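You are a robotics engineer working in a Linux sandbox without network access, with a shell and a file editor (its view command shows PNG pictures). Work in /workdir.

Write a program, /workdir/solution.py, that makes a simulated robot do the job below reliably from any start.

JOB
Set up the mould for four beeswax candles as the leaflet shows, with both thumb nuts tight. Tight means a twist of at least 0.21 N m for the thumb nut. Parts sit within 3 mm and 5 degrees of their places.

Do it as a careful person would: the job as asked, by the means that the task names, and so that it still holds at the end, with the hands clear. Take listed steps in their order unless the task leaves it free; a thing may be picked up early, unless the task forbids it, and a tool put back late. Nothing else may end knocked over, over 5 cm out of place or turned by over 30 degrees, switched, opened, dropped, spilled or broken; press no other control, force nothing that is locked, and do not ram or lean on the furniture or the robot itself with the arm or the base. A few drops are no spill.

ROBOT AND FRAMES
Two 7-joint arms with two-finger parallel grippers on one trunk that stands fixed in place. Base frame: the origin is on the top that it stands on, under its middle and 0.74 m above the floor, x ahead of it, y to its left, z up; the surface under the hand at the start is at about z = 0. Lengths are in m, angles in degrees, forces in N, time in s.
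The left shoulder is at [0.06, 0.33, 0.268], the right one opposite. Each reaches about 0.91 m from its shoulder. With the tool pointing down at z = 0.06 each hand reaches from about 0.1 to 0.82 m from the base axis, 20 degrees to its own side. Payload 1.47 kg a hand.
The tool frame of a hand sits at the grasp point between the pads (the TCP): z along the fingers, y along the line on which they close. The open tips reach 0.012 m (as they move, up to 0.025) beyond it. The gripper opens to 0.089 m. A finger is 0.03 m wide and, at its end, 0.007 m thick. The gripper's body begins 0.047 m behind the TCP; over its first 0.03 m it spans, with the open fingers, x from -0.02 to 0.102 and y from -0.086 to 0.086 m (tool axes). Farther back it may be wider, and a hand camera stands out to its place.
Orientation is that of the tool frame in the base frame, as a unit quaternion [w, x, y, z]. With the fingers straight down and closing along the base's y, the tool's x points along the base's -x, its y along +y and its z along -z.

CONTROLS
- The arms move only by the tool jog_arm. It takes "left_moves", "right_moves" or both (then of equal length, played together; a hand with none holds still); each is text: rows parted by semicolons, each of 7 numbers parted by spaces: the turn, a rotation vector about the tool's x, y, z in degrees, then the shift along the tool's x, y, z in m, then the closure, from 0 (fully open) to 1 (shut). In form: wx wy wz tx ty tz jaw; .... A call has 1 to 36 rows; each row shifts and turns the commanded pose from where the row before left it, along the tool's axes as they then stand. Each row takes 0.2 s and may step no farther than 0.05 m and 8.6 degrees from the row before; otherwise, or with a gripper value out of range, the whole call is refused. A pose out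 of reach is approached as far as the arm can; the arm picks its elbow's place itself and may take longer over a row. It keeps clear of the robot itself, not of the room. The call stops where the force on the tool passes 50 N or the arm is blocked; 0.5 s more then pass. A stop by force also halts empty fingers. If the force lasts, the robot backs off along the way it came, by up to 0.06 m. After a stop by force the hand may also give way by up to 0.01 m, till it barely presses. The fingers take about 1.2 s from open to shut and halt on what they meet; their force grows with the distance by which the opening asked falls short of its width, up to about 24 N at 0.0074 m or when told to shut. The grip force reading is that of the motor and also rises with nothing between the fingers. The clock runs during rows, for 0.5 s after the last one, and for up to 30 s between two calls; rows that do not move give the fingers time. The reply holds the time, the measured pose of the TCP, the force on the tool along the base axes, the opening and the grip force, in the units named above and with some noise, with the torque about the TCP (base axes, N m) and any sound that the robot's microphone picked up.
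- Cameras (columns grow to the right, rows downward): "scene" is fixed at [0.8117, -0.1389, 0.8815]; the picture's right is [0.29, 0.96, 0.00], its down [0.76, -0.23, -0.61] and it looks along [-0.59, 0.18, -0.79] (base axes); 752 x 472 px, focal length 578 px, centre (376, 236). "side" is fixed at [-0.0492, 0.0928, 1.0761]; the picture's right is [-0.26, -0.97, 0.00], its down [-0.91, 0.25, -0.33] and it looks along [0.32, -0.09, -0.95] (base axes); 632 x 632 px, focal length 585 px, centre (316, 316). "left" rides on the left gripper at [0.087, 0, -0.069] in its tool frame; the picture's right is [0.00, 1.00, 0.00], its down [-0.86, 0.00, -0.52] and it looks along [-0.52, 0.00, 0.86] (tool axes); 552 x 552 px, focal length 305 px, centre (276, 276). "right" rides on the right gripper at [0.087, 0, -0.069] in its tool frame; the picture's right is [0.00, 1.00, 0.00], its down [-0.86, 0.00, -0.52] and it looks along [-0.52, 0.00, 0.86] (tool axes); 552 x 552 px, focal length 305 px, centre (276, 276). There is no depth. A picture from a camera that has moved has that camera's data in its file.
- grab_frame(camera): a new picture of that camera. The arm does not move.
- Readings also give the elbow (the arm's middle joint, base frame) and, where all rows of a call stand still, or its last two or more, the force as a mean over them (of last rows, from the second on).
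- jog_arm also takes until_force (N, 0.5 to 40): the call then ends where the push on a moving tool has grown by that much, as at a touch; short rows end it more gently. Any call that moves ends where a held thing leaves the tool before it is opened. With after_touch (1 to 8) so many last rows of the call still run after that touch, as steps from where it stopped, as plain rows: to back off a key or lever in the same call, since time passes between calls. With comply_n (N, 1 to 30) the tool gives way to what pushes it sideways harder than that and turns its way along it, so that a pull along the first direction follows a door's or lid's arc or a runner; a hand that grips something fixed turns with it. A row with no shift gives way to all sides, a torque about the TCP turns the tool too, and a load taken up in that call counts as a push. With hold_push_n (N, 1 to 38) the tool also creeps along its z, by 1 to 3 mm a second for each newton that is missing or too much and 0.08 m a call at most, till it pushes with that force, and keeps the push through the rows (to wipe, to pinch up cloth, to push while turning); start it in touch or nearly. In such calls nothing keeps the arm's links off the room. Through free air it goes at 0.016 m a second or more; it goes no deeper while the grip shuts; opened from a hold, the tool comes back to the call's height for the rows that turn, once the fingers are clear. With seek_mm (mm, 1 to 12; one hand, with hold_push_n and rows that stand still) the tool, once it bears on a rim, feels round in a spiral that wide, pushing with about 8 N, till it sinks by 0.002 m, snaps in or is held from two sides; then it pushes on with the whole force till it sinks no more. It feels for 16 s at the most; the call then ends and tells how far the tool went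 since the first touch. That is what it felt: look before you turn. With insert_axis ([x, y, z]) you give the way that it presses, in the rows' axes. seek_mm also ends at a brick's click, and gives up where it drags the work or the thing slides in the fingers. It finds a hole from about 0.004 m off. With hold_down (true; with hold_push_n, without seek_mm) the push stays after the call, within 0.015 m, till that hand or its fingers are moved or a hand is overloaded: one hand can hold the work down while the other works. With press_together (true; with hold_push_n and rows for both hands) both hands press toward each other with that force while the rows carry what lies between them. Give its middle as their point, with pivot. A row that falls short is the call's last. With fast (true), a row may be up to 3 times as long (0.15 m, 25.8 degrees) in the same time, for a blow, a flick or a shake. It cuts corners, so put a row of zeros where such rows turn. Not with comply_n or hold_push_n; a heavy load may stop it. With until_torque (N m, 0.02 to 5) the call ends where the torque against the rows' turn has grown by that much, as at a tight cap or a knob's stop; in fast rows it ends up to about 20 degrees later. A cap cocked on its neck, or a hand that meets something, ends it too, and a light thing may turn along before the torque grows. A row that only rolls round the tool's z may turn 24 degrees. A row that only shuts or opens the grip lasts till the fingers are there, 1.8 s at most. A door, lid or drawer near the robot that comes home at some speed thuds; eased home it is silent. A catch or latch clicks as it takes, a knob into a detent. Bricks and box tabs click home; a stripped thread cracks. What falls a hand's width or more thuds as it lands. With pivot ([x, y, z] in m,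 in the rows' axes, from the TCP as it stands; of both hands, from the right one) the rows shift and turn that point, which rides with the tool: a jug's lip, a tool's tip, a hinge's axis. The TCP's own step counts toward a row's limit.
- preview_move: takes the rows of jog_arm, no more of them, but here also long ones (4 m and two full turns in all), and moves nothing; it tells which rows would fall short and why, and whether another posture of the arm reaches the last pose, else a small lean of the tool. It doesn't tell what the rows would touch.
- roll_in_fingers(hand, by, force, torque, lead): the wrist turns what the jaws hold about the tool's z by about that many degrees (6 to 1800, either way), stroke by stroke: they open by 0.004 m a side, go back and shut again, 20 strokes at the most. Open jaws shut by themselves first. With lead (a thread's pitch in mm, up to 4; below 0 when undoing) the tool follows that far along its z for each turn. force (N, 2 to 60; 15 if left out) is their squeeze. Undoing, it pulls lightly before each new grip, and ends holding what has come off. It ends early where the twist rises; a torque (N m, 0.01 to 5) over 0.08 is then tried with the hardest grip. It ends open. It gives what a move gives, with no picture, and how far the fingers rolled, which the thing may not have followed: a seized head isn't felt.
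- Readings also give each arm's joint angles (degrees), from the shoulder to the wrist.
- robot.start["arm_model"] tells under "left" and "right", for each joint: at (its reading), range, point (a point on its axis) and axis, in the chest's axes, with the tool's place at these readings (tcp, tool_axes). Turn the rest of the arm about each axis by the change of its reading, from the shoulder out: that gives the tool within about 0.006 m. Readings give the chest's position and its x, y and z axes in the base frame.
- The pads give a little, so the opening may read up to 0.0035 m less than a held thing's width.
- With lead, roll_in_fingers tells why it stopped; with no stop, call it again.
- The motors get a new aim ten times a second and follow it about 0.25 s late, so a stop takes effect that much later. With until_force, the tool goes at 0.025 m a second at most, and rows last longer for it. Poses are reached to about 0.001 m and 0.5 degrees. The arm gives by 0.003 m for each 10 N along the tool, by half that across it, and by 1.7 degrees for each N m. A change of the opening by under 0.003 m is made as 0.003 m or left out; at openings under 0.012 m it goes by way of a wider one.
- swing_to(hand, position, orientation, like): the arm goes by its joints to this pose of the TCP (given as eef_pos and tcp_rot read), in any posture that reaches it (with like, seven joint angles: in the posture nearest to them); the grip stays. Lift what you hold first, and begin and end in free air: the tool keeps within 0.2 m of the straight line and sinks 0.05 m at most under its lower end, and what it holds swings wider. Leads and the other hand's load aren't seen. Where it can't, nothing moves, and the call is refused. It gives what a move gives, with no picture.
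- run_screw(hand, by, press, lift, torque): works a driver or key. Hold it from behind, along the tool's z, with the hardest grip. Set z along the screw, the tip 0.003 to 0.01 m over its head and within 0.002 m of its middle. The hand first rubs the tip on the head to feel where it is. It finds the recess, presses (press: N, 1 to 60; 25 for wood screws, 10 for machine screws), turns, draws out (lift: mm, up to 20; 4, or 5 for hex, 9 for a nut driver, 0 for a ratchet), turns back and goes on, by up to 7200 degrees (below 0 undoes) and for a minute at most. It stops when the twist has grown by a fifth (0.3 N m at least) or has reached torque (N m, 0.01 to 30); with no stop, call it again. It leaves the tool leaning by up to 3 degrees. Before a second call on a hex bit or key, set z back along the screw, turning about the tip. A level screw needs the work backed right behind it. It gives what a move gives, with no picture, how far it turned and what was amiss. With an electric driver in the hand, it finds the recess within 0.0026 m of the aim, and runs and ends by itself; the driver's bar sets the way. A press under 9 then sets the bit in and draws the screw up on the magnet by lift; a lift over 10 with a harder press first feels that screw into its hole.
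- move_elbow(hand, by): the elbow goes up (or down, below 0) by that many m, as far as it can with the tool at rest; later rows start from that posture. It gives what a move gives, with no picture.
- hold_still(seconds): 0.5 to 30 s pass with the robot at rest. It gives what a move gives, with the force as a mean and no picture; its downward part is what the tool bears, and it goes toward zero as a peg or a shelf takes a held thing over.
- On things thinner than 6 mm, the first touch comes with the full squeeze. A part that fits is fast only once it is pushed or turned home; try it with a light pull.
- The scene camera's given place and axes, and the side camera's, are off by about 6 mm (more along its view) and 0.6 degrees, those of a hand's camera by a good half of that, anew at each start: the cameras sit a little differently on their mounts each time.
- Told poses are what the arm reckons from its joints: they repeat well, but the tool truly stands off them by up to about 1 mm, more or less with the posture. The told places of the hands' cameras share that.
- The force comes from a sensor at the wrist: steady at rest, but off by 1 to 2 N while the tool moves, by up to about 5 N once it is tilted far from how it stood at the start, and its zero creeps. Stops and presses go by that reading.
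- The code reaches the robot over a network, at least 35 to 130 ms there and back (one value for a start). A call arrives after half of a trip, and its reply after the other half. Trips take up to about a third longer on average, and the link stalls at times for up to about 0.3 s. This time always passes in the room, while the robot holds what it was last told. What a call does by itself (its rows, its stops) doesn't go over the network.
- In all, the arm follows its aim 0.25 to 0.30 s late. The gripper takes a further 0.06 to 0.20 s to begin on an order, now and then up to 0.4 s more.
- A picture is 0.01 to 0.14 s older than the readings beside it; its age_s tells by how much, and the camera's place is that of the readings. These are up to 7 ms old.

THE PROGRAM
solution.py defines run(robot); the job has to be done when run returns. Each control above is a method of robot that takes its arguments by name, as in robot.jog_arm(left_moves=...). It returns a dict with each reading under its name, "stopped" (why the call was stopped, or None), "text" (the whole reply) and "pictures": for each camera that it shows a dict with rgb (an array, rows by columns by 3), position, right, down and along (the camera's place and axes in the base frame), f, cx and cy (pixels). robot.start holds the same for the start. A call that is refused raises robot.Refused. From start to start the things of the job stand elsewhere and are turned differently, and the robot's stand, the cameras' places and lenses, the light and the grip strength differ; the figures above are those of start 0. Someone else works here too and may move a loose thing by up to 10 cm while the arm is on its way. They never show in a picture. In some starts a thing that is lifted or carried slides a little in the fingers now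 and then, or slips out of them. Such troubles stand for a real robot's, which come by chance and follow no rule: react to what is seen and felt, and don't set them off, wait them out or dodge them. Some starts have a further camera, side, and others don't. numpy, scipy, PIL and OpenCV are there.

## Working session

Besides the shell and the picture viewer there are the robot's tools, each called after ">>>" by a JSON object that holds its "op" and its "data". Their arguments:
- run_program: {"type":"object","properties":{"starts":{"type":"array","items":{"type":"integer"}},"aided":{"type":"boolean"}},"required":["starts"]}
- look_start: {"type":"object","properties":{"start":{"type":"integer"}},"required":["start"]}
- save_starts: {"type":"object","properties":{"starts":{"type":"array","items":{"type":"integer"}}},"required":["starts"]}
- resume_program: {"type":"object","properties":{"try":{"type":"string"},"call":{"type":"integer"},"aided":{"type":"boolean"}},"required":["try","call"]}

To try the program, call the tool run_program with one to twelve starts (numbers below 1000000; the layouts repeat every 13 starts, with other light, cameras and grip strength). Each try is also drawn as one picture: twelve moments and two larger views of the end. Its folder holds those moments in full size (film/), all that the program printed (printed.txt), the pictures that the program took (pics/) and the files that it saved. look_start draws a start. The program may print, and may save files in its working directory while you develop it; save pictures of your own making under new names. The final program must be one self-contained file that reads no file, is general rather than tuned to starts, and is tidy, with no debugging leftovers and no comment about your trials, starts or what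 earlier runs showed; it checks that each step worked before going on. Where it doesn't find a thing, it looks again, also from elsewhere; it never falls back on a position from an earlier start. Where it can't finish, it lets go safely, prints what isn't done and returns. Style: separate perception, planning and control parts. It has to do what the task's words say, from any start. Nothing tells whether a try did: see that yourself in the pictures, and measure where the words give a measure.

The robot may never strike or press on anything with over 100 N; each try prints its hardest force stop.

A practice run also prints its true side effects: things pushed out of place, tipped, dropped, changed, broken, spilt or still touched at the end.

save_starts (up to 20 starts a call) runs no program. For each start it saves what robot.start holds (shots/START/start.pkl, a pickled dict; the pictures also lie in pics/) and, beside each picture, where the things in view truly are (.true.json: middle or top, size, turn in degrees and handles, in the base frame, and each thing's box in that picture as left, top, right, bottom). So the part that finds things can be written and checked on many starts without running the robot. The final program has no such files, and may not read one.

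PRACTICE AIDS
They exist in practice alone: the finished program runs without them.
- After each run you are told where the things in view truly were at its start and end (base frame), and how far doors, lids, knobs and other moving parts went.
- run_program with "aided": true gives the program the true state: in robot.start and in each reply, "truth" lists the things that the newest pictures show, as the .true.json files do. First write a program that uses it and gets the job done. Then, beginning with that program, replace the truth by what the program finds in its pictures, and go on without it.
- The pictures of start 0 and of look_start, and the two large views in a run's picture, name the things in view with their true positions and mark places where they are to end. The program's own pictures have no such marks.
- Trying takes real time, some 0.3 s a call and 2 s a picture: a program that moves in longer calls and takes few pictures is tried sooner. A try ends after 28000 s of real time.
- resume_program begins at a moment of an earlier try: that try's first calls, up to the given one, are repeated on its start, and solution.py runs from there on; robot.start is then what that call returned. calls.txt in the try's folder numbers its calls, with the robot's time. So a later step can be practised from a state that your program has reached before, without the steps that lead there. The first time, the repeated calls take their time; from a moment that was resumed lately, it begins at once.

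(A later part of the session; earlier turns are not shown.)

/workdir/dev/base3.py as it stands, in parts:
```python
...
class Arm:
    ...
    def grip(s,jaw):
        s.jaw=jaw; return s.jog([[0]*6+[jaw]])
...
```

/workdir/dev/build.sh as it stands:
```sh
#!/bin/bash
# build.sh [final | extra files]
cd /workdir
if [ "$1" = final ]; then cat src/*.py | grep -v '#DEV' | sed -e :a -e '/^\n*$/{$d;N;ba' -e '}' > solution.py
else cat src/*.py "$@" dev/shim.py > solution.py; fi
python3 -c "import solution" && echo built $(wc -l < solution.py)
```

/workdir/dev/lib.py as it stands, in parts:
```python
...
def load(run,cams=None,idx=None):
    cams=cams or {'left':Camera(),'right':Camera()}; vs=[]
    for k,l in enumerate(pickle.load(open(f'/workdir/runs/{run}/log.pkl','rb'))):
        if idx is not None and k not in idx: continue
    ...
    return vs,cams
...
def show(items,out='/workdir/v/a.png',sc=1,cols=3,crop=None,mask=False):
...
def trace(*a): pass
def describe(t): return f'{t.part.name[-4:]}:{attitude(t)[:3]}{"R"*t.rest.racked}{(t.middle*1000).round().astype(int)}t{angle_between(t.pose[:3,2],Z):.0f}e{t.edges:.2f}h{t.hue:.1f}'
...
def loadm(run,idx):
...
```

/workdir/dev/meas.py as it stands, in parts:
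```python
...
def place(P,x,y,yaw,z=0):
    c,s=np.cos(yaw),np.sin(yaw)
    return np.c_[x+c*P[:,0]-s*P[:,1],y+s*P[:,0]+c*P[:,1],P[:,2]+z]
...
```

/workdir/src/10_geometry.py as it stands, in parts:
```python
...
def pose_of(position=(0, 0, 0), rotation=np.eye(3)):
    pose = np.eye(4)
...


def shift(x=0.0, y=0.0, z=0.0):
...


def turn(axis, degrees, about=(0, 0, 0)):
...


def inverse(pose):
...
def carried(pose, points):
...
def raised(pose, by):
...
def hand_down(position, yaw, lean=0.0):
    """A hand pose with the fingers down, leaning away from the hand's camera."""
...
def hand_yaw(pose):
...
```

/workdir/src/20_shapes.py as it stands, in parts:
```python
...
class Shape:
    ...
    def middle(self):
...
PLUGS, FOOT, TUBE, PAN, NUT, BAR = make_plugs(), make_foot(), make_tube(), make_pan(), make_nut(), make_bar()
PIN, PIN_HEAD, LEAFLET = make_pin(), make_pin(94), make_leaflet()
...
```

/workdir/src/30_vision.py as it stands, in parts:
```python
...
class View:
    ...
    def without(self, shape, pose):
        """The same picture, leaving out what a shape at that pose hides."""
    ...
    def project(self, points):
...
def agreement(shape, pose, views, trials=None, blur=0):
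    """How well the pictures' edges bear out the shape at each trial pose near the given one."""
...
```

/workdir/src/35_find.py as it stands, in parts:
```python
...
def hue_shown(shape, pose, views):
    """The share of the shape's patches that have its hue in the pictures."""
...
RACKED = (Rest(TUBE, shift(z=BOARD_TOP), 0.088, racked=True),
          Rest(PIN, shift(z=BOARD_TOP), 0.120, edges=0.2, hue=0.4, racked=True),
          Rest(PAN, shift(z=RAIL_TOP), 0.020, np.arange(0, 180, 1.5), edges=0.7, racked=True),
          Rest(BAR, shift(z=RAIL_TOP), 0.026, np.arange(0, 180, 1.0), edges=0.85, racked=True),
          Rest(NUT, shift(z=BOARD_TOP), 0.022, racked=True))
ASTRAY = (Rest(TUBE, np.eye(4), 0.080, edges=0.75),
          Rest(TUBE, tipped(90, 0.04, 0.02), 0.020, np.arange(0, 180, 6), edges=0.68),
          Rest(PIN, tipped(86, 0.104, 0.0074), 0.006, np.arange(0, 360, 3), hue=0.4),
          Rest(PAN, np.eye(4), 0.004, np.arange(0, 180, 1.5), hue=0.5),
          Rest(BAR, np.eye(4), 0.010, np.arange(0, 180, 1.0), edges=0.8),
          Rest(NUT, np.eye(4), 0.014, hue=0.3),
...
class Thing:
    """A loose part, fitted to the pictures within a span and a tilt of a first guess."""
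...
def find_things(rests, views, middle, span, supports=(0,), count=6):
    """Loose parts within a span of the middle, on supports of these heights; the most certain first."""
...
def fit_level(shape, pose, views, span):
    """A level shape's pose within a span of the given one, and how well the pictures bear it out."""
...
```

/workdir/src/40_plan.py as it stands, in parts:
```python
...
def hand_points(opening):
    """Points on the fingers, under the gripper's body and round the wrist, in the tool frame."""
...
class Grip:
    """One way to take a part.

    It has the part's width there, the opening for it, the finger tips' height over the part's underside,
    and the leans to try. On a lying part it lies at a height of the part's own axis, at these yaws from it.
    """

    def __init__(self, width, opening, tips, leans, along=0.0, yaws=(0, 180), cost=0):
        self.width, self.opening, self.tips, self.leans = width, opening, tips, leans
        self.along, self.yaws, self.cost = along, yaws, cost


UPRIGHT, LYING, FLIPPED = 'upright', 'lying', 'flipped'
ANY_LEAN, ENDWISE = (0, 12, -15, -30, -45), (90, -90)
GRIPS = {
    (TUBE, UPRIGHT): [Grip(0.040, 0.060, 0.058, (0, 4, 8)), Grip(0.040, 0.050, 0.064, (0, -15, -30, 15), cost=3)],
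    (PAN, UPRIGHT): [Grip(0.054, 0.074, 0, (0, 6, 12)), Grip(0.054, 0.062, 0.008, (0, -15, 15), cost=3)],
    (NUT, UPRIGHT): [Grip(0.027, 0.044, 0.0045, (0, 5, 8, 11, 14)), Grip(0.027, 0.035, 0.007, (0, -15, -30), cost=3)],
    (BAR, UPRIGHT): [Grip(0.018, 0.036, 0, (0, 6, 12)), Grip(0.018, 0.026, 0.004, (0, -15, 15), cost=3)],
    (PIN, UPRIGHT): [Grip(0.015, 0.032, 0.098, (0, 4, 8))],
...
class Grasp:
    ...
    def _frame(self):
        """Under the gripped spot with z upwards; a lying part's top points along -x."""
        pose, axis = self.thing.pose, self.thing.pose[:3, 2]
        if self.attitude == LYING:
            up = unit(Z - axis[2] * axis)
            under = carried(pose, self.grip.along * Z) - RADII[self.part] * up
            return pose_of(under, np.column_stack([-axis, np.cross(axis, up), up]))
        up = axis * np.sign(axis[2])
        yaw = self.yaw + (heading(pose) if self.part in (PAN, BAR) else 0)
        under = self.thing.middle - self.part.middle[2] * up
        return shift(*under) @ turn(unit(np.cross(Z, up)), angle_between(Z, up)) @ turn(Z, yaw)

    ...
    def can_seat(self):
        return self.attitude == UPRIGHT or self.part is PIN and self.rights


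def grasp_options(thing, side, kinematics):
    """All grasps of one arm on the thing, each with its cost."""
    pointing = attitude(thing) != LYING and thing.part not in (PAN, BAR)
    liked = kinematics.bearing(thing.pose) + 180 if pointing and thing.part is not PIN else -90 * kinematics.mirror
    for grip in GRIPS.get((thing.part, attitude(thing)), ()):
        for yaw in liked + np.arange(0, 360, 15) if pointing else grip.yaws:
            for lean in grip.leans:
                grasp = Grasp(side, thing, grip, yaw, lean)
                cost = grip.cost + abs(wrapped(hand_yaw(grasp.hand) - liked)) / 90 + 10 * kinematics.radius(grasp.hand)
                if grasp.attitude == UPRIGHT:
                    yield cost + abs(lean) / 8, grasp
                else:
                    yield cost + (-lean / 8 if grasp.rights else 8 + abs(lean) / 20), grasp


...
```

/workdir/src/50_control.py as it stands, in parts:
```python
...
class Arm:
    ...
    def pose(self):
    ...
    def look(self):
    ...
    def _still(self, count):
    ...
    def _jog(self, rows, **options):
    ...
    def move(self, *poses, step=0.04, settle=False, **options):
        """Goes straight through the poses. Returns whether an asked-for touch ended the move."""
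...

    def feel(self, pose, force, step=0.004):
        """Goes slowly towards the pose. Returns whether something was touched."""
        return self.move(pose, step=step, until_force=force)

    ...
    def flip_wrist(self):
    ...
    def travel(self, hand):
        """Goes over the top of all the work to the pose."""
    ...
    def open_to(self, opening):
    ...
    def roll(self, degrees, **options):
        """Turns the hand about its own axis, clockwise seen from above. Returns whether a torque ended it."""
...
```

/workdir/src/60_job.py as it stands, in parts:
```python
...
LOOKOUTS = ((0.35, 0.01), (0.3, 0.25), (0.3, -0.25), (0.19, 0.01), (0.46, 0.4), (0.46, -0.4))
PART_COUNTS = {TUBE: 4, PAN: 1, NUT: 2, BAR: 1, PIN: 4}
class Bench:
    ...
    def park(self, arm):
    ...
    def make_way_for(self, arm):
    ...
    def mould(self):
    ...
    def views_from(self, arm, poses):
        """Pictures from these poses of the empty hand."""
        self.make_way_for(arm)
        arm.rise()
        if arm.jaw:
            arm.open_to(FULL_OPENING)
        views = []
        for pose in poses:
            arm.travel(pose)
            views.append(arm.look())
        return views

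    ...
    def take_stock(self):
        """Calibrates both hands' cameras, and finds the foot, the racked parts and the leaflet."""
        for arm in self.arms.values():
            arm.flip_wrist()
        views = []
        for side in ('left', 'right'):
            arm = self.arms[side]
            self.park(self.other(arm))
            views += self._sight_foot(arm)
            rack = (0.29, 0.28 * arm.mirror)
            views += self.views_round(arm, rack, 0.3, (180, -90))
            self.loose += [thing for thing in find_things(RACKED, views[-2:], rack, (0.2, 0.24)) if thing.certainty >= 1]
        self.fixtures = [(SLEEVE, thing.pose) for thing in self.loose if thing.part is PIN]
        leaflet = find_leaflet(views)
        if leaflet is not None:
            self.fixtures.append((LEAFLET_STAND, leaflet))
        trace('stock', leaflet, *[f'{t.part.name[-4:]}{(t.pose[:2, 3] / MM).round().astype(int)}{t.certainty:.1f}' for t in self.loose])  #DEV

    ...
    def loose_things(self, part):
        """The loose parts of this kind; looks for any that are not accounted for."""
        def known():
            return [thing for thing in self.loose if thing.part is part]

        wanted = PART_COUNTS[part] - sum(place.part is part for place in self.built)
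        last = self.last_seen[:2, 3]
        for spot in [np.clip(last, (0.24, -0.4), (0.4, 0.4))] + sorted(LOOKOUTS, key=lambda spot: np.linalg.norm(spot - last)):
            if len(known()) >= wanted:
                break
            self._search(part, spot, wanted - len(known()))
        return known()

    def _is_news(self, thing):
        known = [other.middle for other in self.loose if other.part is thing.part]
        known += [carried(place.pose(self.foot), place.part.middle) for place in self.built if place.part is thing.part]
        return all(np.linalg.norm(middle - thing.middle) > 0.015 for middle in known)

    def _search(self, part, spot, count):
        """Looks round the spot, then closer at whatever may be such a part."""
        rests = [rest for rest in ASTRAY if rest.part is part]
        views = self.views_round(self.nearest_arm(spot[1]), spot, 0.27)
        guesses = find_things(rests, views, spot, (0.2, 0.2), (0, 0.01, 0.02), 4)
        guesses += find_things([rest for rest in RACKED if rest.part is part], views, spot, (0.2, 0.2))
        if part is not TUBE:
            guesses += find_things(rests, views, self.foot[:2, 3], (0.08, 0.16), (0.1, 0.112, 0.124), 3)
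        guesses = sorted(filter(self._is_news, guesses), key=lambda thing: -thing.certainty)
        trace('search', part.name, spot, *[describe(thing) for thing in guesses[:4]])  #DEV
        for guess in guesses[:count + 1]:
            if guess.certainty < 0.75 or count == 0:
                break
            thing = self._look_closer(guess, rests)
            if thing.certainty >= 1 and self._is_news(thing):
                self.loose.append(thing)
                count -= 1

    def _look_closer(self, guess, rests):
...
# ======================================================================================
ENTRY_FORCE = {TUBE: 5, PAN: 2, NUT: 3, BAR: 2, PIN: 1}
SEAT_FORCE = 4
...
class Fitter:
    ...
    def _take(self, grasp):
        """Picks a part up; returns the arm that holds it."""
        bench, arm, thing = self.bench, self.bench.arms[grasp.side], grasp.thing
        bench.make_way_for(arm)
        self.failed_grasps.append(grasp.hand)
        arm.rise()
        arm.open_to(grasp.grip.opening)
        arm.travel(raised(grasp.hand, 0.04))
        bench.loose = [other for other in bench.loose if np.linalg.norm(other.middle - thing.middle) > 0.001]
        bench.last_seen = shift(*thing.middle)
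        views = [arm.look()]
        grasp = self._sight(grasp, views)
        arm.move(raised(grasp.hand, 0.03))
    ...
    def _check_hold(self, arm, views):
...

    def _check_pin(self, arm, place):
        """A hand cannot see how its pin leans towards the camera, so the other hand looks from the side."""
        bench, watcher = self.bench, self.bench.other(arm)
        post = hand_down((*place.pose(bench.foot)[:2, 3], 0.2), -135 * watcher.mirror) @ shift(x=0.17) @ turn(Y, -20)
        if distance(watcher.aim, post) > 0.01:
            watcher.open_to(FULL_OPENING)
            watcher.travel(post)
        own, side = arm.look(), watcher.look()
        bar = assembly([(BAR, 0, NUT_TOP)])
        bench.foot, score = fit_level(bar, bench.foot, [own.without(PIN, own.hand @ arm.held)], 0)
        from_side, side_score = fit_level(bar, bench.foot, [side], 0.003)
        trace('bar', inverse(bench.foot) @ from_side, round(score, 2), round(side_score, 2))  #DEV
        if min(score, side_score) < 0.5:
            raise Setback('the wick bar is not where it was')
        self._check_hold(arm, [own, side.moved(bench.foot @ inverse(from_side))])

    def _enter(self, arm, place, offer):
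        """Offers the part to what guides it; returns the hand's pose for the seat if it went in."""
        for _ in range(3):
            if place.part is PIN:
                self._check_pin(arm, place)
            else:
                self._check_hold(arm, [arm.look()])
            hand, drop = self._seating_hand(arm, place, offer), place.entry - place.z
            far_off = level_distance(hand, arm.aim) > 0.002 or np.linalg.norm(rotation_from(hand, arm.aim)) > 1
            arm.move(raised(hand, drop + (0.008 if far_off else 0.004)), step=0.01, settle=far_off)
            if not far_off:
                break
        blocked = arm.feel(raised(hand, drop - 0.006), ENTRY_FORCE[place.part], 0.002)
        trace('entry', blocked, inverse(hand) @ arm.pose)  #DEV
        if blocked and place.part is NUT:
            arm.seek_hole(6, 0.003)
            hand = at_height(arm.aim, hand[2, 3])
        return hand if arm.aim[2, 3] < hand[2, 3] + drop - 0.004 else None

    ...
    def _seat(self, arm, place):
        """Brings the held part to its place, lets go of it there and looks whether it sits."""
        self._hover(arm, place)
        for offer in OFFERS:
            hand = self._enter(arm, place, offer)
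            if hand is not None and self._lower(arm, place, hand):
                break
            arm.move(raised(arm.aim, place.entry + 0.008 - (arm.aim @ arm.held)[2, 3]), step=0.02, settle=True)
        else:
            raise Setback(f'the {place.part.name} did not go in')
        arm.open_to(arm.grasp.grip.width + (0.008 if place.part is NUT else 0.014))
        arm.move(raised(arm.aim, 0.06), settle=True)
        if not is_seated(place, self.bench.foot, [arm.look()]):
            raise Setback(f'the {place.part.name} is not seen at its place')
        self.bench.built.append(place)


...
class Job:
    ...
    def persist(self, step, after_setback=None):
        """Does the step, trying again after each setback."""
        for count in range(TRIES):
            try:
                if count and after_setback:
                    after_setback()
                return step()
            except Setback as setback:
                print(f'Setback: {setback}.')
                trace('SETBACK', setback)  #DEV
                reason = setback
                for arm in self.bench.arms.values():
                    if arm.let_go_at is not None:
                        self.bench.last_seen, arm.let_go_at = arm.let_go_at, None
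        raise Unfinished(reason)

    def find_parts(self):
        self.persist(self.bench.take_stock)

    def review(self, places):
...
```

View /workdir/v/a.png

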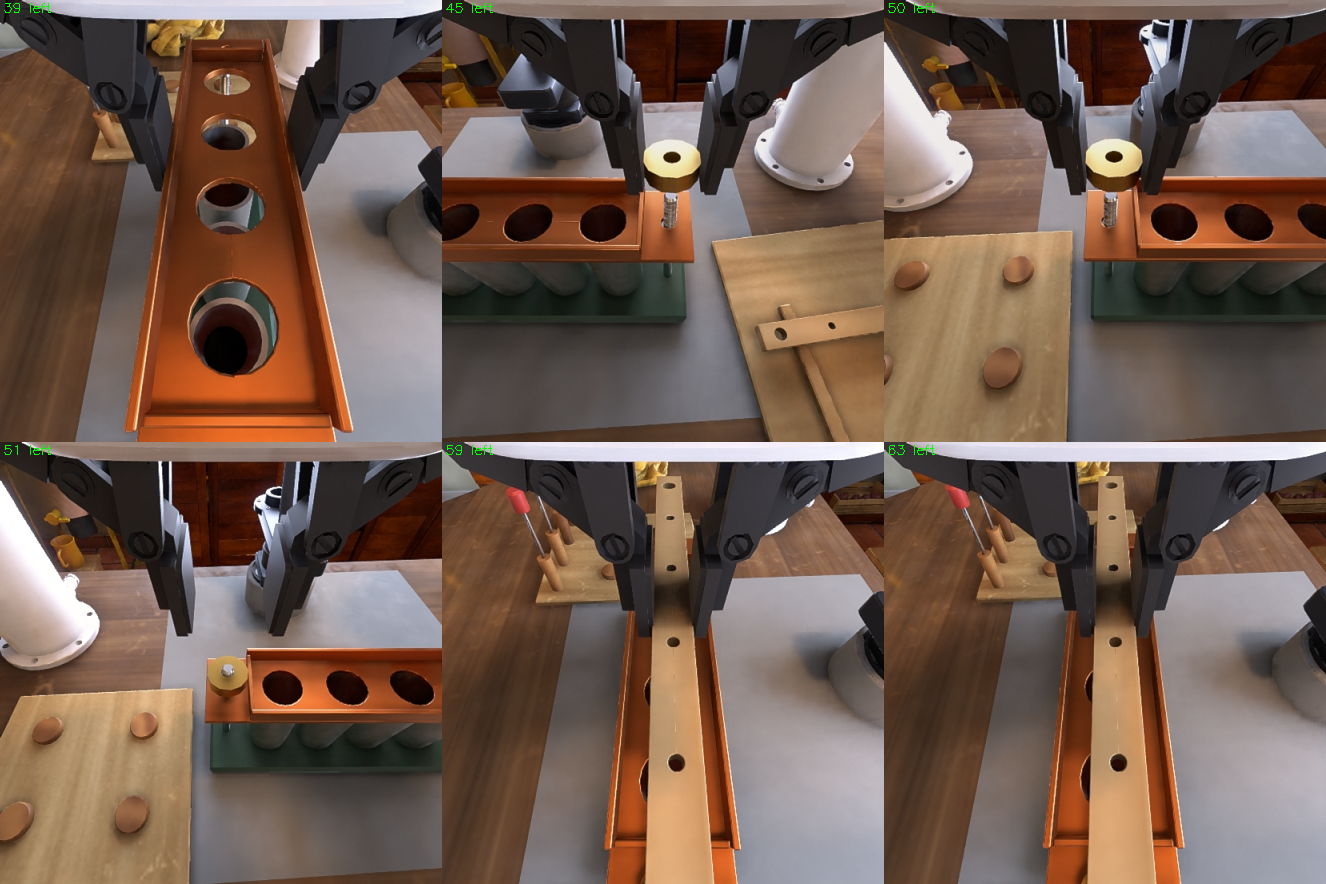

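```bash
cd /workdir; python3 - <<'E'
import re
def sub(f,a,b,n=1):
    s=open(f).read(); assert s.count(a)>=1,(f,a); open(f,'w').write(s.replace(a,b,n))
f='src/50_control.py'
sub(f,'''    def feel(self,''','''    def allow_for_lag(self):
        """Takes the held part's measured place as the one aimed at, so that the next move makes up the difference."""
        aimed, reached = (self.aim @ self.held)[:3, 3], (self.pose @ self.held)[:3, 3]
        self.aim = shift(*reached) @ turn(Z, hand_yaw(self.pose) - hand_yaw(self.aim)) @ shift(*-aimed) @ self.aim

    def feel(self,''')
f='src/60_job.py'
sub(f,"BAR: 2, PIN: 1}","BAR: 2, PIN: 3}")
sub(f,'''            if place.part is PIN:
                self._check_pin(arm, place)
            else:
                self._check_hold(arm, [arm.look()])
''','''            if place.part is PIN:
                self._check_pin(arm, place)
            else:
                self._check_part(arm, place)
''')
sub(f,'''            arm.move(raised(hand, drop + (0.008 if far_off else 0.004)), step=0.01, settle=far_off)
            if not far_off:
                break
''','''            arm.move(raised(hand, drop + (0.01 if far_off else 0.007)), step=0.01, settle=far_off)
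            if not far_off:
                break
        arm.allow_for_lag()
        arm.move(raised(hand, drop + 0.003))
        trace('lined up', inverse(hand @ arm.held) @ arm.pose @ arm.held)  #DEV
''')
sub(f,"place.entry + 0.008 - (arm.aim","place.entry + 0.011 - (arm.aim")
sub(f,'''    def _check_pin(self''','''    def _check_part(self, arm, place):
        """Checks the hold, and the mould too where the part leaves enough of it in sight."""
        bench, view = self.bench, arm.look()
        self._check_hold(arm, [view])
        if place.part in (NUT, BAR):
            foot, score = fit_level(bench.mould(), bench.foot, [view.without(place.part, view.hand @ arm.held)], 0.002)
            trace('mould', inverse(bench.foot) @ foot, round(score, 2))  #DEV
            bench.foot = foot if score > 0.6 else bench.foot

    def _check_pin(self''')
sub(f,'''        views = []
        for side in ('left', 'right'):''','''        views, things = [], []
        for side in ('left', 'right'):''')
sub(f,'''            self.loose += [thing for thing in find_things(RACKED, views[-2:], rack, (0.2, 0.24)) if thing.certainty >= 1]
''','''            things += find_things(RACKED, views[-2:], rack, (0.2, 0.24))
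        self.loose = []
        for thing in sorted(things, key=lambda thing: -thing.certainty):
            if thing.certainty >= 1 and self.missing(thing.part) and self._is_news(thing):
                self.loose.append(thing)
''')
sub(f,'''        def known():
            return [thing for thing in self.loose if thing.part is part]

        wanted = PART_COUNTS[part] - sum(place.part is part for place in self.built)
        last = self.last_seen[:2, 3]
        for spot in [np.clip(last, (0.24, -0.4), (0.4, 0.4))] + sorted(LOOKOUTS, key=lambda spot: np.linalg.norm(spot - last)):
            if len(known()) >= wanted:
                break
            self._search(part, spot, wanted - len(known()))
        return known()
''','''        last = self.last_seen[:2, 3]
        for spot in [np.clip(last, (0.24, -0.4), (0.4, 0.4))] + sorted(LOOKOUTS, key=lambda spot: np.linalg.norm(spot - last)):
            if self.missing(part):
                self._search(part, spot)
        return [thing for thing in self.loose if thing.part is part]

    def missing(self, part):
        """How many parts of this kind are not accounted for."""
        return max(0, PART_COUNTS[part] - sum(known.part is part for known in self.built + self.loose))
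''')
sub(f,"def _search(self, part, spot, count):","def _search(self, part, spot):")
sub(f,'''guesses[:count + 1]:
            if guess.certainty < 0.75 or count == 0:''','''guesses[:self.missing(part) + 1]:
            if guess.certainty < 0.75 or not self.missing(part):''')
sub(f,'''                count -= 1
''','')
sub(f,'''        for arm in self.arms.values():
            arm.flip_wrist()
''','')
sub(f,'''        self.persist(self.bench.take_stock)
''','''        for arm in self.bench.arms.values():
            self.persist(arm.flip_wrist)
        self.persist(self.bench.take_stock)
''')
sub(f,'''        bench.make_way_for(arm)
        aside =''','''        bench.make_way_for(arm)
        aside =''')
f='src/40_plan.py'
sub(f,'''        return self.attitude == UPRIGHT or self.part is PIN and self.rights''','''        return self.grip is GRIPS[self.part, UPRIGHT][0] or self.part is PIN and self.rights''')
sub(f,'''    and the leans to try. On a lying part it lies at a height of the part's own axis, at these yaws from it.''',
'''    and the leans to try. It lies so far along a long or a lying part, at these yaws from its length.''')
sub(f,'''Grip(0.054, 0.062, 0.008, (0, -15, 15), cost=3)],''','''] + [Grip(0.054, 0.064, 0.006, (0, -15, 15), along, cost=3) for along in ALONG],''')
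sub(f,'''Grip(0.018, 0.026, 0.004, (0, -15, 15), cost=3)],''','''] + [Grip(0.018, 0.028, 0.003, (0, -15, 15), along, cost=3) for along in ALONG],''')
sub(f,"(0, 6, 12)), ] +","(0, 6, 12))]\n    +",2)
sub(f,'''ANY_LEAN, ENDWISE = (0, 12, -15, -30, -45), (90, -90)''','''ANY_LEAN, ENDWISE, ALONG = (0, 12, -15, -30, -45), (90, -90), (0, 0.03, -0.03, 0.06, -0.06, 0.085, -0.085)''')
sub(f,'''        under = self.thing.middle - self.part.middle[2] * up
''','''        under = self.thing.middle - self.part.middle[2] * up + self.grip.along * pose[:3, 0]
''')
sub(f,'''                    yield cost + abs(lean) / 8, grasp''','''                    yield cost + abs(lean) / 8 + abs(grip.along) / 0.02, grasp''')
E
dev/build.sh; grep -n "ALONG" src/40_plan.py
```

```text
built 1733
103:ANY_LEAN, ENDWISE, ALONG = (0, 12, -15, -30, -45), (90, -90), (0, 0.03, -0.03, 0.06, -0.06, 0.085, -0.085)
107:    + [Grip(0.054, 0.064, 0.006, (0, -15, 15), along, cost=3) for along in ALONG],
110:    + [Grip(0.018, 0.028, 0.003, (0, -15, 15), along, cost=3) for along in ALONG],
```

>>> {"op": "run_program", "data": {"starts": [1]}}

```text
start 1: the program ran to its end; ended at 461 s after 277 calls; force stops 0; side effects: none; picture: runs/029_start1/film.png
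truly, at the start (base frame, m): mould foot middle [0.228, 0.031, 0.063], turned -93.0 degrees; mould tube middle [0.21, -0.184, 0.048], turned -95.0 degrees; wick pin middle [0.361, -0.172, 0.065], turned -95.0 degrees; mould tube middle [0.202, -0.284, 0.048], turned -95.0 degrees; wick pin middle [0.357, -0.222, 0.065], turned -95.0 degrees; mould tube middle [0.289, -0.191, 0.048], turned -95.0 degrees; wick pin middle [0.352, -0.271, 0.065], turned -95.0 degrees; mould tube middle [0.281, -0.29, 0.048], turned -95.0 degrees; wick pin middle [0.349, -0.321, 0.065], turned -95.0 degrees; pouring pan middle [0.338, 0.341, 0.025], turned -83.0 degrees; wick bar middle [0.267, 0.331, 0.021], turned -83.0 degrees; thumb nut middle [0.201, 0.373, 0.015], turned -83.0 degrees; thumb nut middle [0.214, 0.274, 0.015], turned -83.0 degrees; mould leaflet middle [0.579, 0.012, 0.133], turned -82.0 degrees; mould tube board middle [0.27, -0.239, 0.027], turned -95.0 degrees; mould pan board middle [0.279, 0.333, 0.008], turned -83.0 degrees
truly, at the end (base frame, m): mould foot middle [0.228, 0.031, 0.063], turned -93.0 degrees; mould tube middle [0.226, 0.007, 0.056], turned 128.0 degrees; wick pin middle [0.278, 0.009, 0.173], turned 53.0 degrees; mould tube middle [0.224, -0.041, 0.056], turned 154.0 degrees; wick pin middle [0.312, 0.043, 0.158], turned 22.0 degrees; mould tube middle [0.231, 0.103, 0.056], turned 135.0 degrees; wick pin middle [0.345, 0.077, 0.142], turned 53.0 degrees; mould tube middle [0.229, 0.055, 0.056], turned 162.0 degrees; wick pin middle [0.379, 0.11, 0.127], turned 23.0 degrees; pouring pan middle [0.227, 0.032, 0.105], turned -93.0 degrees; wick bar middle [0.267, 0.331, 0.021], turned -83.0 degrees; thumb nut middle [0.201, 0.373, 0.015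], turned -83.0 degrees; thumb nut middle [0.221, 0.22, 0.015], turned 44.0 degrees; yellow t-shirt middle [0.287, -0.485, 0.033], its own corners (two of the hem, then the upper outer ends) [[0.29, -0.551, 0.002], [0.292, -0.495, 0.001], [0.385, -0.457, 0.001], [0.209, -0.543, 0.006]], the middle of its top edge [0.293, -0.403, 0.002], 20% lying open; mould pan board middle [0.279, 0.333, 0.008], turned -83.0 degrees; checked napkin middle [0.277, 0.571, 0.025], its own corners [[0.246, 0.574, 0.001], [0.306, 0.498, 0.005], [0.352, 0.575, 0.039], [0.188, 0.604, 0.002]], 20% lying open
Setback: the thumb nut slipped out of the fingers.
Setback: the mould is not where it was.
Setback: the mould is not where it was.
Setback: the mould is not where it was.
Setback: the mould is not where it was.
Setback: the mould is not where it was.
Setback: the mould is not where it was.
Setback: the mould is not where it was.
Stopped because the mould is not where it was. Not done: put the thumb nuts on, tighten the thumb nuts, lay the wick bar on, hang the wick pins in, check the mould.
Setback: the thumb nut slipped out of the fingers.
end t 461.4
```

```bash
cd /workdir; grep -v "see \|seated\|down " runs/029_start1/trace.txt | cut -c1-250 | head -70
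```

```text
t35 p5 foot left <227.5 31.7 -0.0|-0.0 -0.0 -93.2> [1.19 1.2 1.2 1.18 1.17]
t68 p13 foot right <227.8 30.8 0.0|-0.0 -0.0 -93.6> [1.19 1.18 1.22 1.21 1.18]
t74 p15 stock <485.0 -1.2 0.0|44.2 -38.4 -75.4>  pin[ 352 -271]3.7  pin[ 348 -322]3.4  pin[ 361 -173]3.3  pin[ 357 -222]3.3 tube[ 202 -284]1.7  nut[200 374]1.7  nut[213 275]1.7 tube[ 210 -184]1.7 tube[ 290 -191]1.6 tube[ 281 -290]1.5  pan[337 342]1.4
t74 p15 CK 0 0
t74 p15 plan tube:uprR[ 290 -191   48]t0e0.95h1.0 [right 0.04 0 211 0 False]
t98 p17 took tube right <289.1 -190.3 89.9|173.4 48.3 0.4> 39.6 26.6
t104 p18 hold <-0.0 -0.3 -0.0|-0.0 -0.6 -0.0> 1.16
t104 p18 mould <-0.3 -0.6 0.0|0.0 0.0 -0.0> 1
t109 p19 hold <-0.1 0.0 -0.1|0.0 0.1 0.0> 1.19
t111 p19 lined up <-0.4 0.1 11.3|0.2 -0.0 -0.2>
t112 p19 entry False <0.7 -0.0 -2.4|-0.2 -0.0 0.3>
t116 p20 CK 1 1
t116 p20 plan tube:uprR[ 281 -290   48]t0e0.90h1.0 [right 0.04 0 190 0 False]
t130 p22 took tube right <281.2 -290.3 90.0|-179.2 -15.8 -0.2> 38.4 27.2
t135 p23 hold <-0.0 -0.2 -3.9|0.1 -0.3 -0.0> 1.2
t135 p23 mould <-0.0 0.5 0.0|0.0 0.0 -0.1> 0.95
t138 p24 hold <-0.1 0.0 -0.0|0.0 0.1 -0.0> 1.24
t140 p24 lined up <-0.2 0.0 11.9|0.1 -0.0 0.1>
t142 p24 entry False <-0.1 0.1 -3.1|-0.1 -0.0 -0.1>
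t146 p25 CK 2 2
t146 p25 plan tube:uprR[ 210 -184   48]t0e0.99h1.0 [right 0.04 0 224 0 False]
t160 p27 took tube right <209.1 -184.2 90.3|166.8 67.3 0.2> 39.3 27.6
t164 p28 hold <-0.2 -0.2 0.4|0.2 -0.1 0.0> 1.24
t164 p28 mould <-0.2 0.1 0.0|0.0 0.0 -0.1> 0.9
t168 p29 hold <-0.2 0.0 0.1|0.0 0.1 -0.0> 1.25
t170 p29 lined up <-0.2 0.5 12.2|0.2 0.2 0.2>
t171 p29 entry False <0.2 -0.5 -3.4|-0.2 0.2 -0.1>
t175 p30 CK 3 3
t175 p30 plan tube:uprR[ 202 -284   48]t0e1.04h1.0 [right 0.04 0 198 0 False]
t189 p32 took tube right <200.8 -284.2 90.4|177.7 28.5 0.0> 39.6 26.9
t194 p33 hold <-0.3 -0.2 0.3|0.1 -0.1 0.0> 1.25
t194 p33 mould <-0.1 0.2 0.0|0.0 0.0 -0.1> 0.93
t198 p34 hold <-0.0 0.0 -0.0|0.0 0.1 -0.0> 1.12
t199 p34 lined up <0.1 -0.8 12.1|0.1 -0.1 0.2>
t201 p34 entry False <-0.2 -0.8 -2.6|0.0 0.0 -0.2>
t205 p35 CK 4 4
t205 p35 plan  pan:uprR[337 342  24]t0e1.00h0.9 [left 0.054 0 180 0 False]
t218 p37 took pouring pan left <338.0 341.3 38.4|118.8 135.2 -0.2> 54.1 27.8
t223 p38 hold <-0.0 -0.4 -0.2|0.3 0.1 0.1> 0.91
t223 p38 mould <0.3 -0.9 0.0|0.0 0.0 0.8> 1.03
t225 p39 hold <-0.6 -0.1 -1.0|-0.0 0.5 -0.0> 0.92
t227 p39 lined up <0.8 -0.2 32.8|0.1 -0.0 0.0>
t229 p39 entry True <0.7 0.6 -27.3|0.0 0.1 -0.0>
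t230 p40 hold <0.0 -0.0 0.0|-0.0 -0.1 0.0> 0.97
t232 p40 lined up <0.7 0.5 32.6|0.1 -0.1 0.0>
t234 p40 entry True <0.7 0.2 -27.8|0.1 0.1 -0.2>
t235 p41 hold <0.0 -0.0 0.0|0.0 -0.1 0.0> 0.97
t237 p41 lined up <-0.3 0.1 33.3|-0.4 0.3 0.1>
t238 p41 entry True <-0.1 -0.3 -28.8|-0.4 -0.3 -0.1>
t239 p42 hold <0.0 0.0 0.0|-0.0 -0.1 -0.0> 0.97
t241 p43 hold <0.0 0.0 0.0|0.0 0.0 -0.0> 0.98
t243 p43 lined up <0.9 -0.4 33.2|0.1 0.2 0.1>
t244 p43 entry True <1.0 0.6 -29.3|0.2 -0.3 -0.1>
t246 p44 hold <-0.0 -0.0 -0.0|-0.1 0.2 0.0> 0.96
t248 p44 lined up <0.9 -0.1 32.8|0.0 -0.5 0.2>
t249 p44 entry False <0.5 0.1 -24.1|0.1 0.4 -0.1>
t254 p45 CK 5 5
t254 p45 plan  nut:uprR[213 275  15]t0e1.00h0.9 [left 0.027 0 160 5 False]
t258 p45 miss [0.5 1.2 0.2] [0. 0. 0.]
t268 p47 took thumb nut left <215.7 273.6 37.2|-176.2 31.0 7.3> 26 27.6
t270 p47 STOP left <261.7 256.9 193.9|-176.4 31.2 7.5> stopped in row 5 (left hand): the held thing left the tool; the commanded pose is now the measured one
t270 p47 SETBACK the thumb nut slipped out of the fingers
t277 p49 mould <-0.8 0.3 0.0|0.0 0.0 0.0> 0.88
t277 p49 CK 6 5
t291 p52 search thumb nut [ 0.24 -0.04]  nut:upr[241  90 115]t3e0.46h0.3  nut:upr[222 110  23]t21e0.35h0.6  nut:upr[204  90  22]t21e0.35h0.3  nut:upr[220  55  20]t20e0.31h0.3
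t317 p55 closer  nut:upr[235  94 112]t11e0.28h0.0  nut:upr[241 102 114]t4e0.46h0.0  nut:lyi[266  62 121]t81e-0.02h0.0
t331 p58 search thumb nut [0.19 0.01]  nut:upr[ 289 -190    7]t5e0.66h0.2  nut:lyi[292 212  38]t84e0.16h0.3  nut:upr[ 359 -147   23]t16e0.30h0.2  nut:upr[ 209 -183    7]t6e0.56h0.1
t351 p61 search thumb nut [0.35 0.01]  nut:fli[228 214  27]t175e0.43h0.6  nut:upr[ 291 -187    9]t16e0.61h0.2  nut:upr[ 371 -175    3]t21e0.34h0.3  nut:fli[ 372 -163   23]t159e0.25h0.3
t376 p64 search thumb nut [0.3 -0.25]  nut:upr[ 280 -291    3]t14e0.59h0.3  nut:upr[ 291 -404   10]t9e0.56h0.8  nut:upr[ 374 -433   23]t20e0.44h0.4  nut:uprR[ 293 -401   15]t0e0.34h0.8
t400 p67 closer  nut:upr[ 281 -290    6]t4e0.66h0.3  nut:upr[ 282 -290    8]t2e0.66h0.3
```

View /workdir/runs/029_start1/film.png

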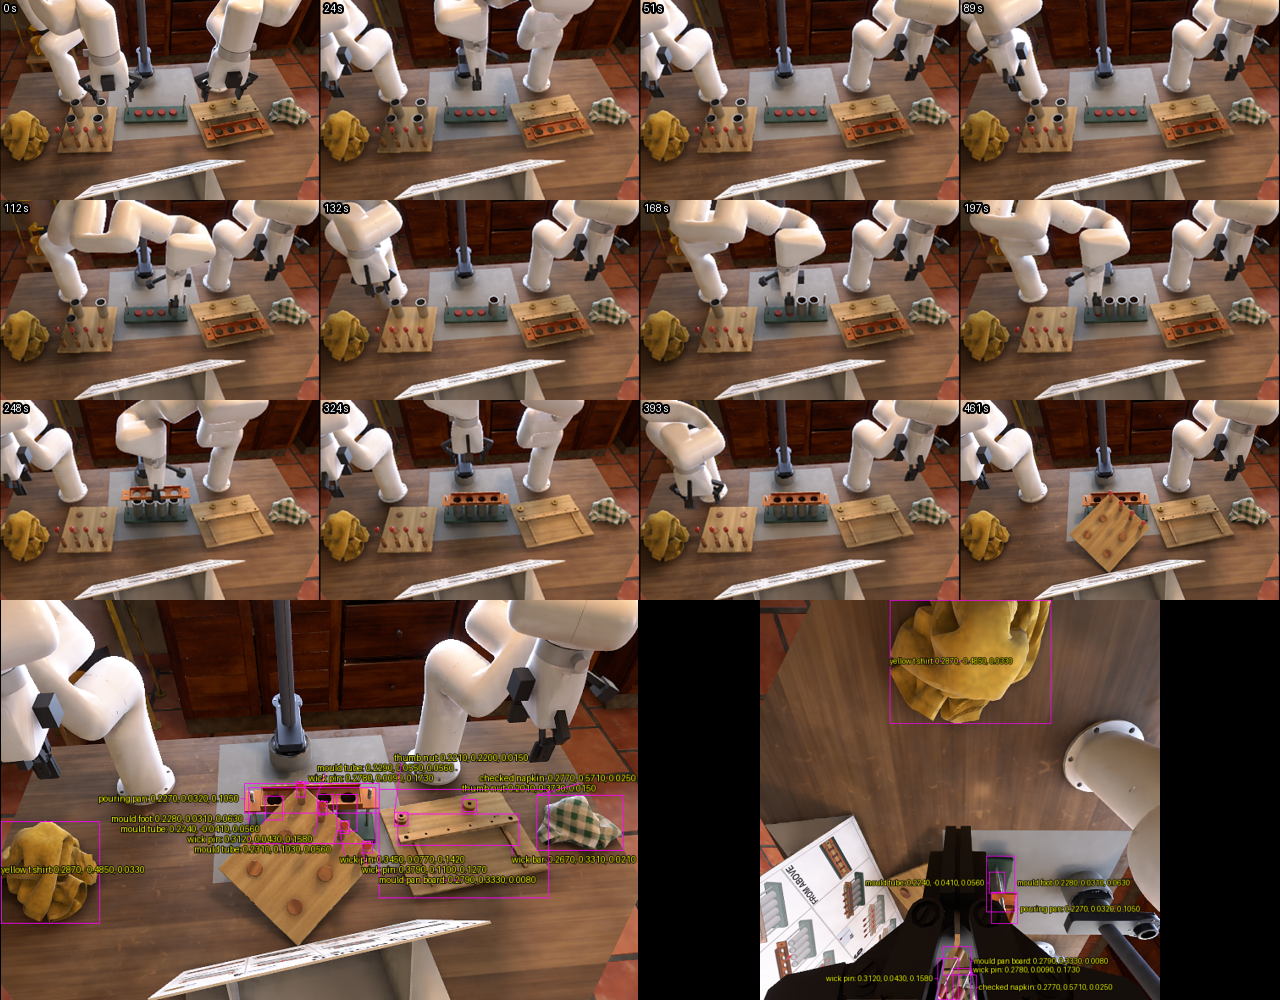

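```bash
cd /workdir; cat > dev/q3.py <<'E'
exec(open('/workdir/dev/lib.py').read())
vs=loadm('029_start1',[48,49,56,57,58,59,60,61])
rest=ASTRAY[6]; true=shift(0.221,0.22,0.008)@rest.pose
t=Thing(rest,true,vs,0.004,5); print(describe(t))
for v in vs: print(v.k,round(agreement(NUT,t.pose,[v]),2),round(hue_shown(NUT,t.pose,[v]),2),v.project(t.middle[None]).round())
show([(v,[(NUT,t.pose)]) for v in vs],sc=3,cols=4,crop=100)
rests=[r for r in ASTRAY if r.part is NUT]
for g in find_things(rests,vs[5:],(0.26,0.25),(0.2,0.2),(0,0.01,0.02),4)[:5]: print(describe(g))
E
python3 dev/q3.py; sed -n '/t400/,$p' runs/029_start1/trace.txt | head -12
```

```text
 nut:fli[221 221  16]t178e0.74h0.7
48 0.72 0.76 [[ 94. 228.]]
49 0.0 0.0 [[226. -99.]]
56 0.56 0.29 [[ 70. 155.]]
57 0.0 0.0 [[ 326. -120.]]
58 0.27 0.04 [[256. 337.]]
59 0.77 0.72 [[113. 289.]]
60 0.0 0.0 [[  97. -119.]]
61 0.12 0.13 [[370. 338.]]
 nut:fli[202 370  17]t162e0.63h0.3
 nut:fli[226 217  23]t175e0.44h0.6
 nut:lyi[207 357  32]t104e0.39h0.5
 nut:lyi[295 249  19]t75e0.27h0.4
 nut:upr[297 267   0]t9e0.27h0.4
t400 p67 closer  nut:upr[ 281 -290    6]t4e0.66h0.3  nut:upr[ 282 -290    8]t2e0.66h0.3
t400 p67 plan  nut:upr[ 282 -290    8]t2e0.66h0.3 [right 0.027 0 310 0 False]
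t407 p68 see <0.2 -0.6 -1.8|1.8 2.0 0.3> 0.65 0.46 0.65
t411 p69 see <0.1 -1.0 -1.0|-1.0 0.2 -0.7> 0.61 0.41 0.63
t412 p69 took thumb nut right <282.0 -291.8 33.3|-76.0 -162.9 -2.2> 28.1 27.9
t420 p70 hold <-0.1 -0.2 -0.2|-0.1 -0.4 -0.0> 0.61
t420 p70 mould <106.9 -5.9 -0.0|0.0 0.0 -35.2> 0.12
t420 p70 SETBACK the mould is not where it was
t425 p71 hold <0.2 -0.1 -0.2|-0.1 -0.2 -0.0> 0.58
t425 p71 mould <112.5 -6.5 -0.0|0.0 0.0 -32.7> 0.08
t425 p71 SETBACK the mould is not where it was
t430 p72 hold <0.0 0.0 -0.0|-0.0 -0.1 0.0> 0.6
```

View /workdir/v/a.png

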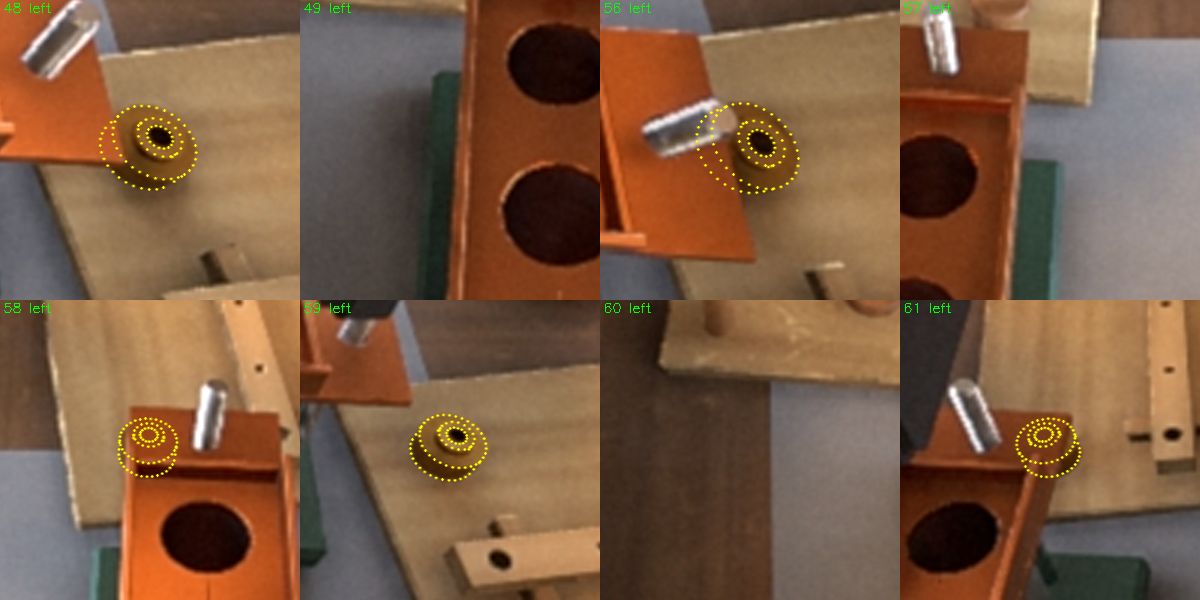

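```bash
cd /workdir; cat > dev/q4.py <<'E'
exec(open('/workdir/dev/lib.py').read())
for run in ('029_start1','026_start2'):
    L=pickle.load(open(f'/workdir/runs/{run}/log.pkl','rb'))
    for a,b in zip(L,L[1:]):
        if b['part'] and not a['part'] and a['side']==b['side']:
            s=a['side']; print(run,b['part'],np.array(b['read'][s+'_contact_force'])-a['read'][s+'_contact_force'])
E
python3 dev/q4.py; cat dev/p10.py; grep -n stock runs/029_start1/trace.txt | cut -c240-
```

```text
029_start1 tube [-0.1 -0.5 -1.1]
029_start1 tube [ 0.   0.1 -1.3]
029_start1 tube [ 0.3  0.1 -0.8]
029_start1 tube [-0.2  0.5 -0.8]
029_start1 pouring pan [-0.2  0.1 -2.2]
029_start1 thumb nut [-0.1  0.1 -2.7]
026_start2 tube [-0.2 -0.1 -0.6]
026_start2 tube [-0.2  0.3 -0.4]
026_start2 tube [-0.2  0.1 -1.2]
026_start2 tube [ 0.   0.1 -1.1]
026_start2 pouring pan [-0.1  0.4 -1.8]
026_start2 thumb nut [ 0.  -0.1 -0.5]
026_start2 thumb nut [ 0.2  0.2 -1.2]
026_start2 wick bar [-0.7  0.  -0.2]
026_start2 wick pin [-0.2  0.1 -0.3]
026_start2 wick pin [ 0.1 -0.4 -0.4]
026_start2 wick pin [-0.3 -0.2 -0.6]
026_start2 wick pin [ 0.1  0.1 -0.2]
exec(open('/workdir/dev/lib.py').read()); exec(open('/workdir/dev/model.py').read())
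import time
arms={s:Kinematics(START0,s) for s in MIRROR}
for s in (0,2,3):
    vs=loadm(f'025_start{s}',[-4,-3]); foot=truth(s)['mould foot'][0]; found=[]
    for part in PART_COUNTS if 0 else (TUBE,PIN,NUT,PAN,BAR):
        t0=time.time(); th=find_things([r for r in ASTRAY if r.part is part],vs,(0.33,0.02),(0.2,0.2),(0,0.01,0.02),4)
        print(s,f'{time.time()-t0:.0f}s',*[describe(t) for t in th[:4]]); found+=[t for t in th if t.certainty>=1]
    for t in found:
        t0=time.time(); g=plan_grasp(t,arms,[(assembly([(FOOT,0,0),(PLUGS,0,0)]),foot),(STUD_PAIR,foot),(LEAFLET_STAND,truth(s)['mould leaflet'][0]@shift(y=-0.0965,z=-0)@turn(X,54))],[])
        print('   ',describe(t),g and (g.side,g.grip.width,g.grip.along,round(g.yaw),g.lean,g.rights),f'{time.time()-t0:.0f}s')
        if g: h=plan_setting_down(g,inverse(g.hand)@t.pose,foot,[]); print('        put',fmt(h),round(hand_yaw(h)),round(angle_between(h[:3,2],-Z)),(h@inverse(g.hand)@t.pose)[:3,2].round(2),arms[g.side].posture(h)[1])
n[337 342]1.4  bar[266 332]1.3
```

```bash
cd /workdir; cat > dev/x2.py <<'E'

def experiment(j,robot):
    b=j.bench; L,R=b.arms['left'],b.arms['right']
    for a in (L,R): a.flip_wrist()
    b.park(R)
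    L.travel(hand_down((0.3,0.2,0.33),-90)); L.move(hand_down((0.3,0.15,0.33),-90,-55))
    for yaw in (180,90):
        R.travel(hand_down((0.3,-0.12,0.25),yaw))
        for o in (0.089,0.05,0.028):
            R.open_to(o); R._jog(R._still(2)); L.look()
E
dev/build.sh dev/x2.py
```

```text
built 1743
```

>>> {"op": "run_program", "data": {"starts": [2]}}

```text
start 2: the program ran to its end; ended at 22 s after 13 calls; force stops 0; side effects: none; picture: runs/030_start2/film.png
truly, at the start (base frame, m): mould foot middle [0.224, 0.02, 0.063], turned -93.0 degrees; mould tube middle [0.208, -0.18, 0.048], turned -90.0 degrees; wick pin middle [0.358, -0.156, 0.065], turned -90.0 degrees; mould tube middle [0.208, -0.28, 0.048], turned -90.0 degrees; wick pin middle [0.358, -0.206, 0.065], turned -90.0 degrees; mould tube middle [0.288, -0.18, 0.048], turned -90.0 degrees; wick pin middle [0.357, -0.255, 0.065], turned -90.0 degrees; mould tube middle [0.288, -0.28, 0.048], turned -90.0 degrees; wick pin middle [0.357, -0.306, 0.065], turned -90.0 degrees; pouring pan middle [0.349, 0.337, 0.025], turned -85.0 degrees; wick bar middle [0.277, 0.33, 0.021], turned -85.0 degrees; thumb nut middle [0.213, 0.375, 0.015], turned -85.0 degrees; thumb nut middle [0.222, 0.275, 0.015], turned -85.0 degrees; mould leaflet middle [0.568, 0.127, 0.133], turned -80.0 degrees; mould pan board middle [0.289, 0.332, 0.008], turned -85.0 degrees; mould tube board middle [0.273, -0.23, 0.027], turned -90.0 degrees
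truly, at the end (base frame, m): mould foot middle [0.224, 0.02, 0.063], turned -93.0 degrees; mould tube middle [0.208, -0.18, 0.048], turned -90.0 degrees; wick pin middle [0.358, -0.156, 0.065], turned -90.0 degrees; mould tube middle [0.208, -0.28, 0.048], turned -90.0 degrees; wick pin middle [0.358, -0.206, 0.065], turned -90.0 degrees; mould tube middle [0.288, -0.18, 0.048], turned -90.0 degrees; wick pin middle [0.357, -0.255, 0.065], turned -90.0 degrees; mould tube middle [0.288, -0.28, 0.048], turned -90.0 degrees; wick pin middle [0.357, -0.306, 0.065], turned -90.0 degrees; pouring pan middle [0.349, 0.337, 0.025], turned -85.0 degrees; wick bar middle [0.277, 0.33, 0.021], turned -85.0 degrees; thumb nut middle [0.213, 0.375, 0.015], turned -85.0 degrees; thumb nut middle [0.222, 0.275, 0.015], turned -85.0 degrees; yellow t-shirt middle [0.287, -0.485, 0.033], its own corners (two of the hem, then the upper outer ends) [[0.29, -0.551, 0.002], [0.292, -0.495, 0.001], [0.385, -0.457, 0.001], [0.209, -0.543, 0.006]], the middle of its top edge [0.293, -0.403, 0.002], 20% lying open; mould tube board middle [0.273, -0.23, 0.027], turned -90.0 degrees; mould leaflet middle [0.568, 0.127, 0.133], turned -80.0 degrees
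CRASH ~~~~~~~~~^^^^^^^^^
  File "solution.py", line 1676, in experiment
    L.travel(hand_down((0.3,0.2,0.33),-90)); L.move(hand_down((0.3,0.15,0.33),-90,-55))
                                             ~~~~~~^^^^^^^^^^^^^^^^^^^^^^^^^^^^^^^^^^^^
  File "solution.py", line 1032, in move
    raise Setback(f'the {self.side} arm fell short of a pose')
<run_path>.Setback: the left arm fell short of a pose

end t 21.8
```

```bash
cd /workdir; cat runs/030_start2/trace.txt; cat > dev/q5.py <<'E'
exec(open('/workdir/dev/lib.py').read())
vs=loadm('030_start2',range(6)); ims=[]
for v in vs:
    r=v.read; 
    P=pose_of(r['right_eef_pos'],Rotation.from_quat(np.roll(r['right_tcp_rot'],-1)).as_matrix())
    im=cv2.resize(v.image[...,::-1].astype(np.uint8),None,fx=1.5,fy=1.5,interpolation=cv2.INTER_CUBIC)
    for q in v.project(carried(P,hand_points(r['right_grip_width']))): cv2.circle(im,tuple((q*1.5).astype(int)),1,(0,255,255),-1)
    ims.append(im[::-1,::-1][:520,150:680])
cv2.imwrite('/workdir/v/a.png',np.vstack([np.hstack(ims[:3]),np.hstack(ims[3:])]))
E
python3 dev/q5.py
```

```text
t22 p-1 REACH left <299.8 163.1 329.0|-103.3 -103.6 -39.2>
t22 p-1 miss [-0.2 13.1 -1. ] [ 0.2 13.8  0.3]
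t22 p-1 CRASH Traceback (most recent call last):
  File "solution.py", line 1738, in run
    if 'experiment' in globals(): experiment(j,robot)
                                  ~~~~~~~~~~^^^^^^^^^
  File "solution.py", line 1676, in experiment
    L.travel(hand_down((0.3,0.2,0.33),-90)); L.move(hand_down((0.3,0.15,0.33),-90,-55))
                                             ~~~~~~^^^^^^^^^^^^^^^^^^^^^^^^^^^^^^^^^^^^
  File "solution.py", line 1032, in move
    raise Setback(f'the {self.side} arm fell short of a pose')
<run_path>.Setback: the left arm fell short of a pose
Traceback (most recent call last):
  File "/workdir/dev/q5.py", line 2, in <module>
    vs=loadm('030_start2',range(6)); ims=[]
  File "<string>", line 48, in loadm
IndexError: list index out of range
```

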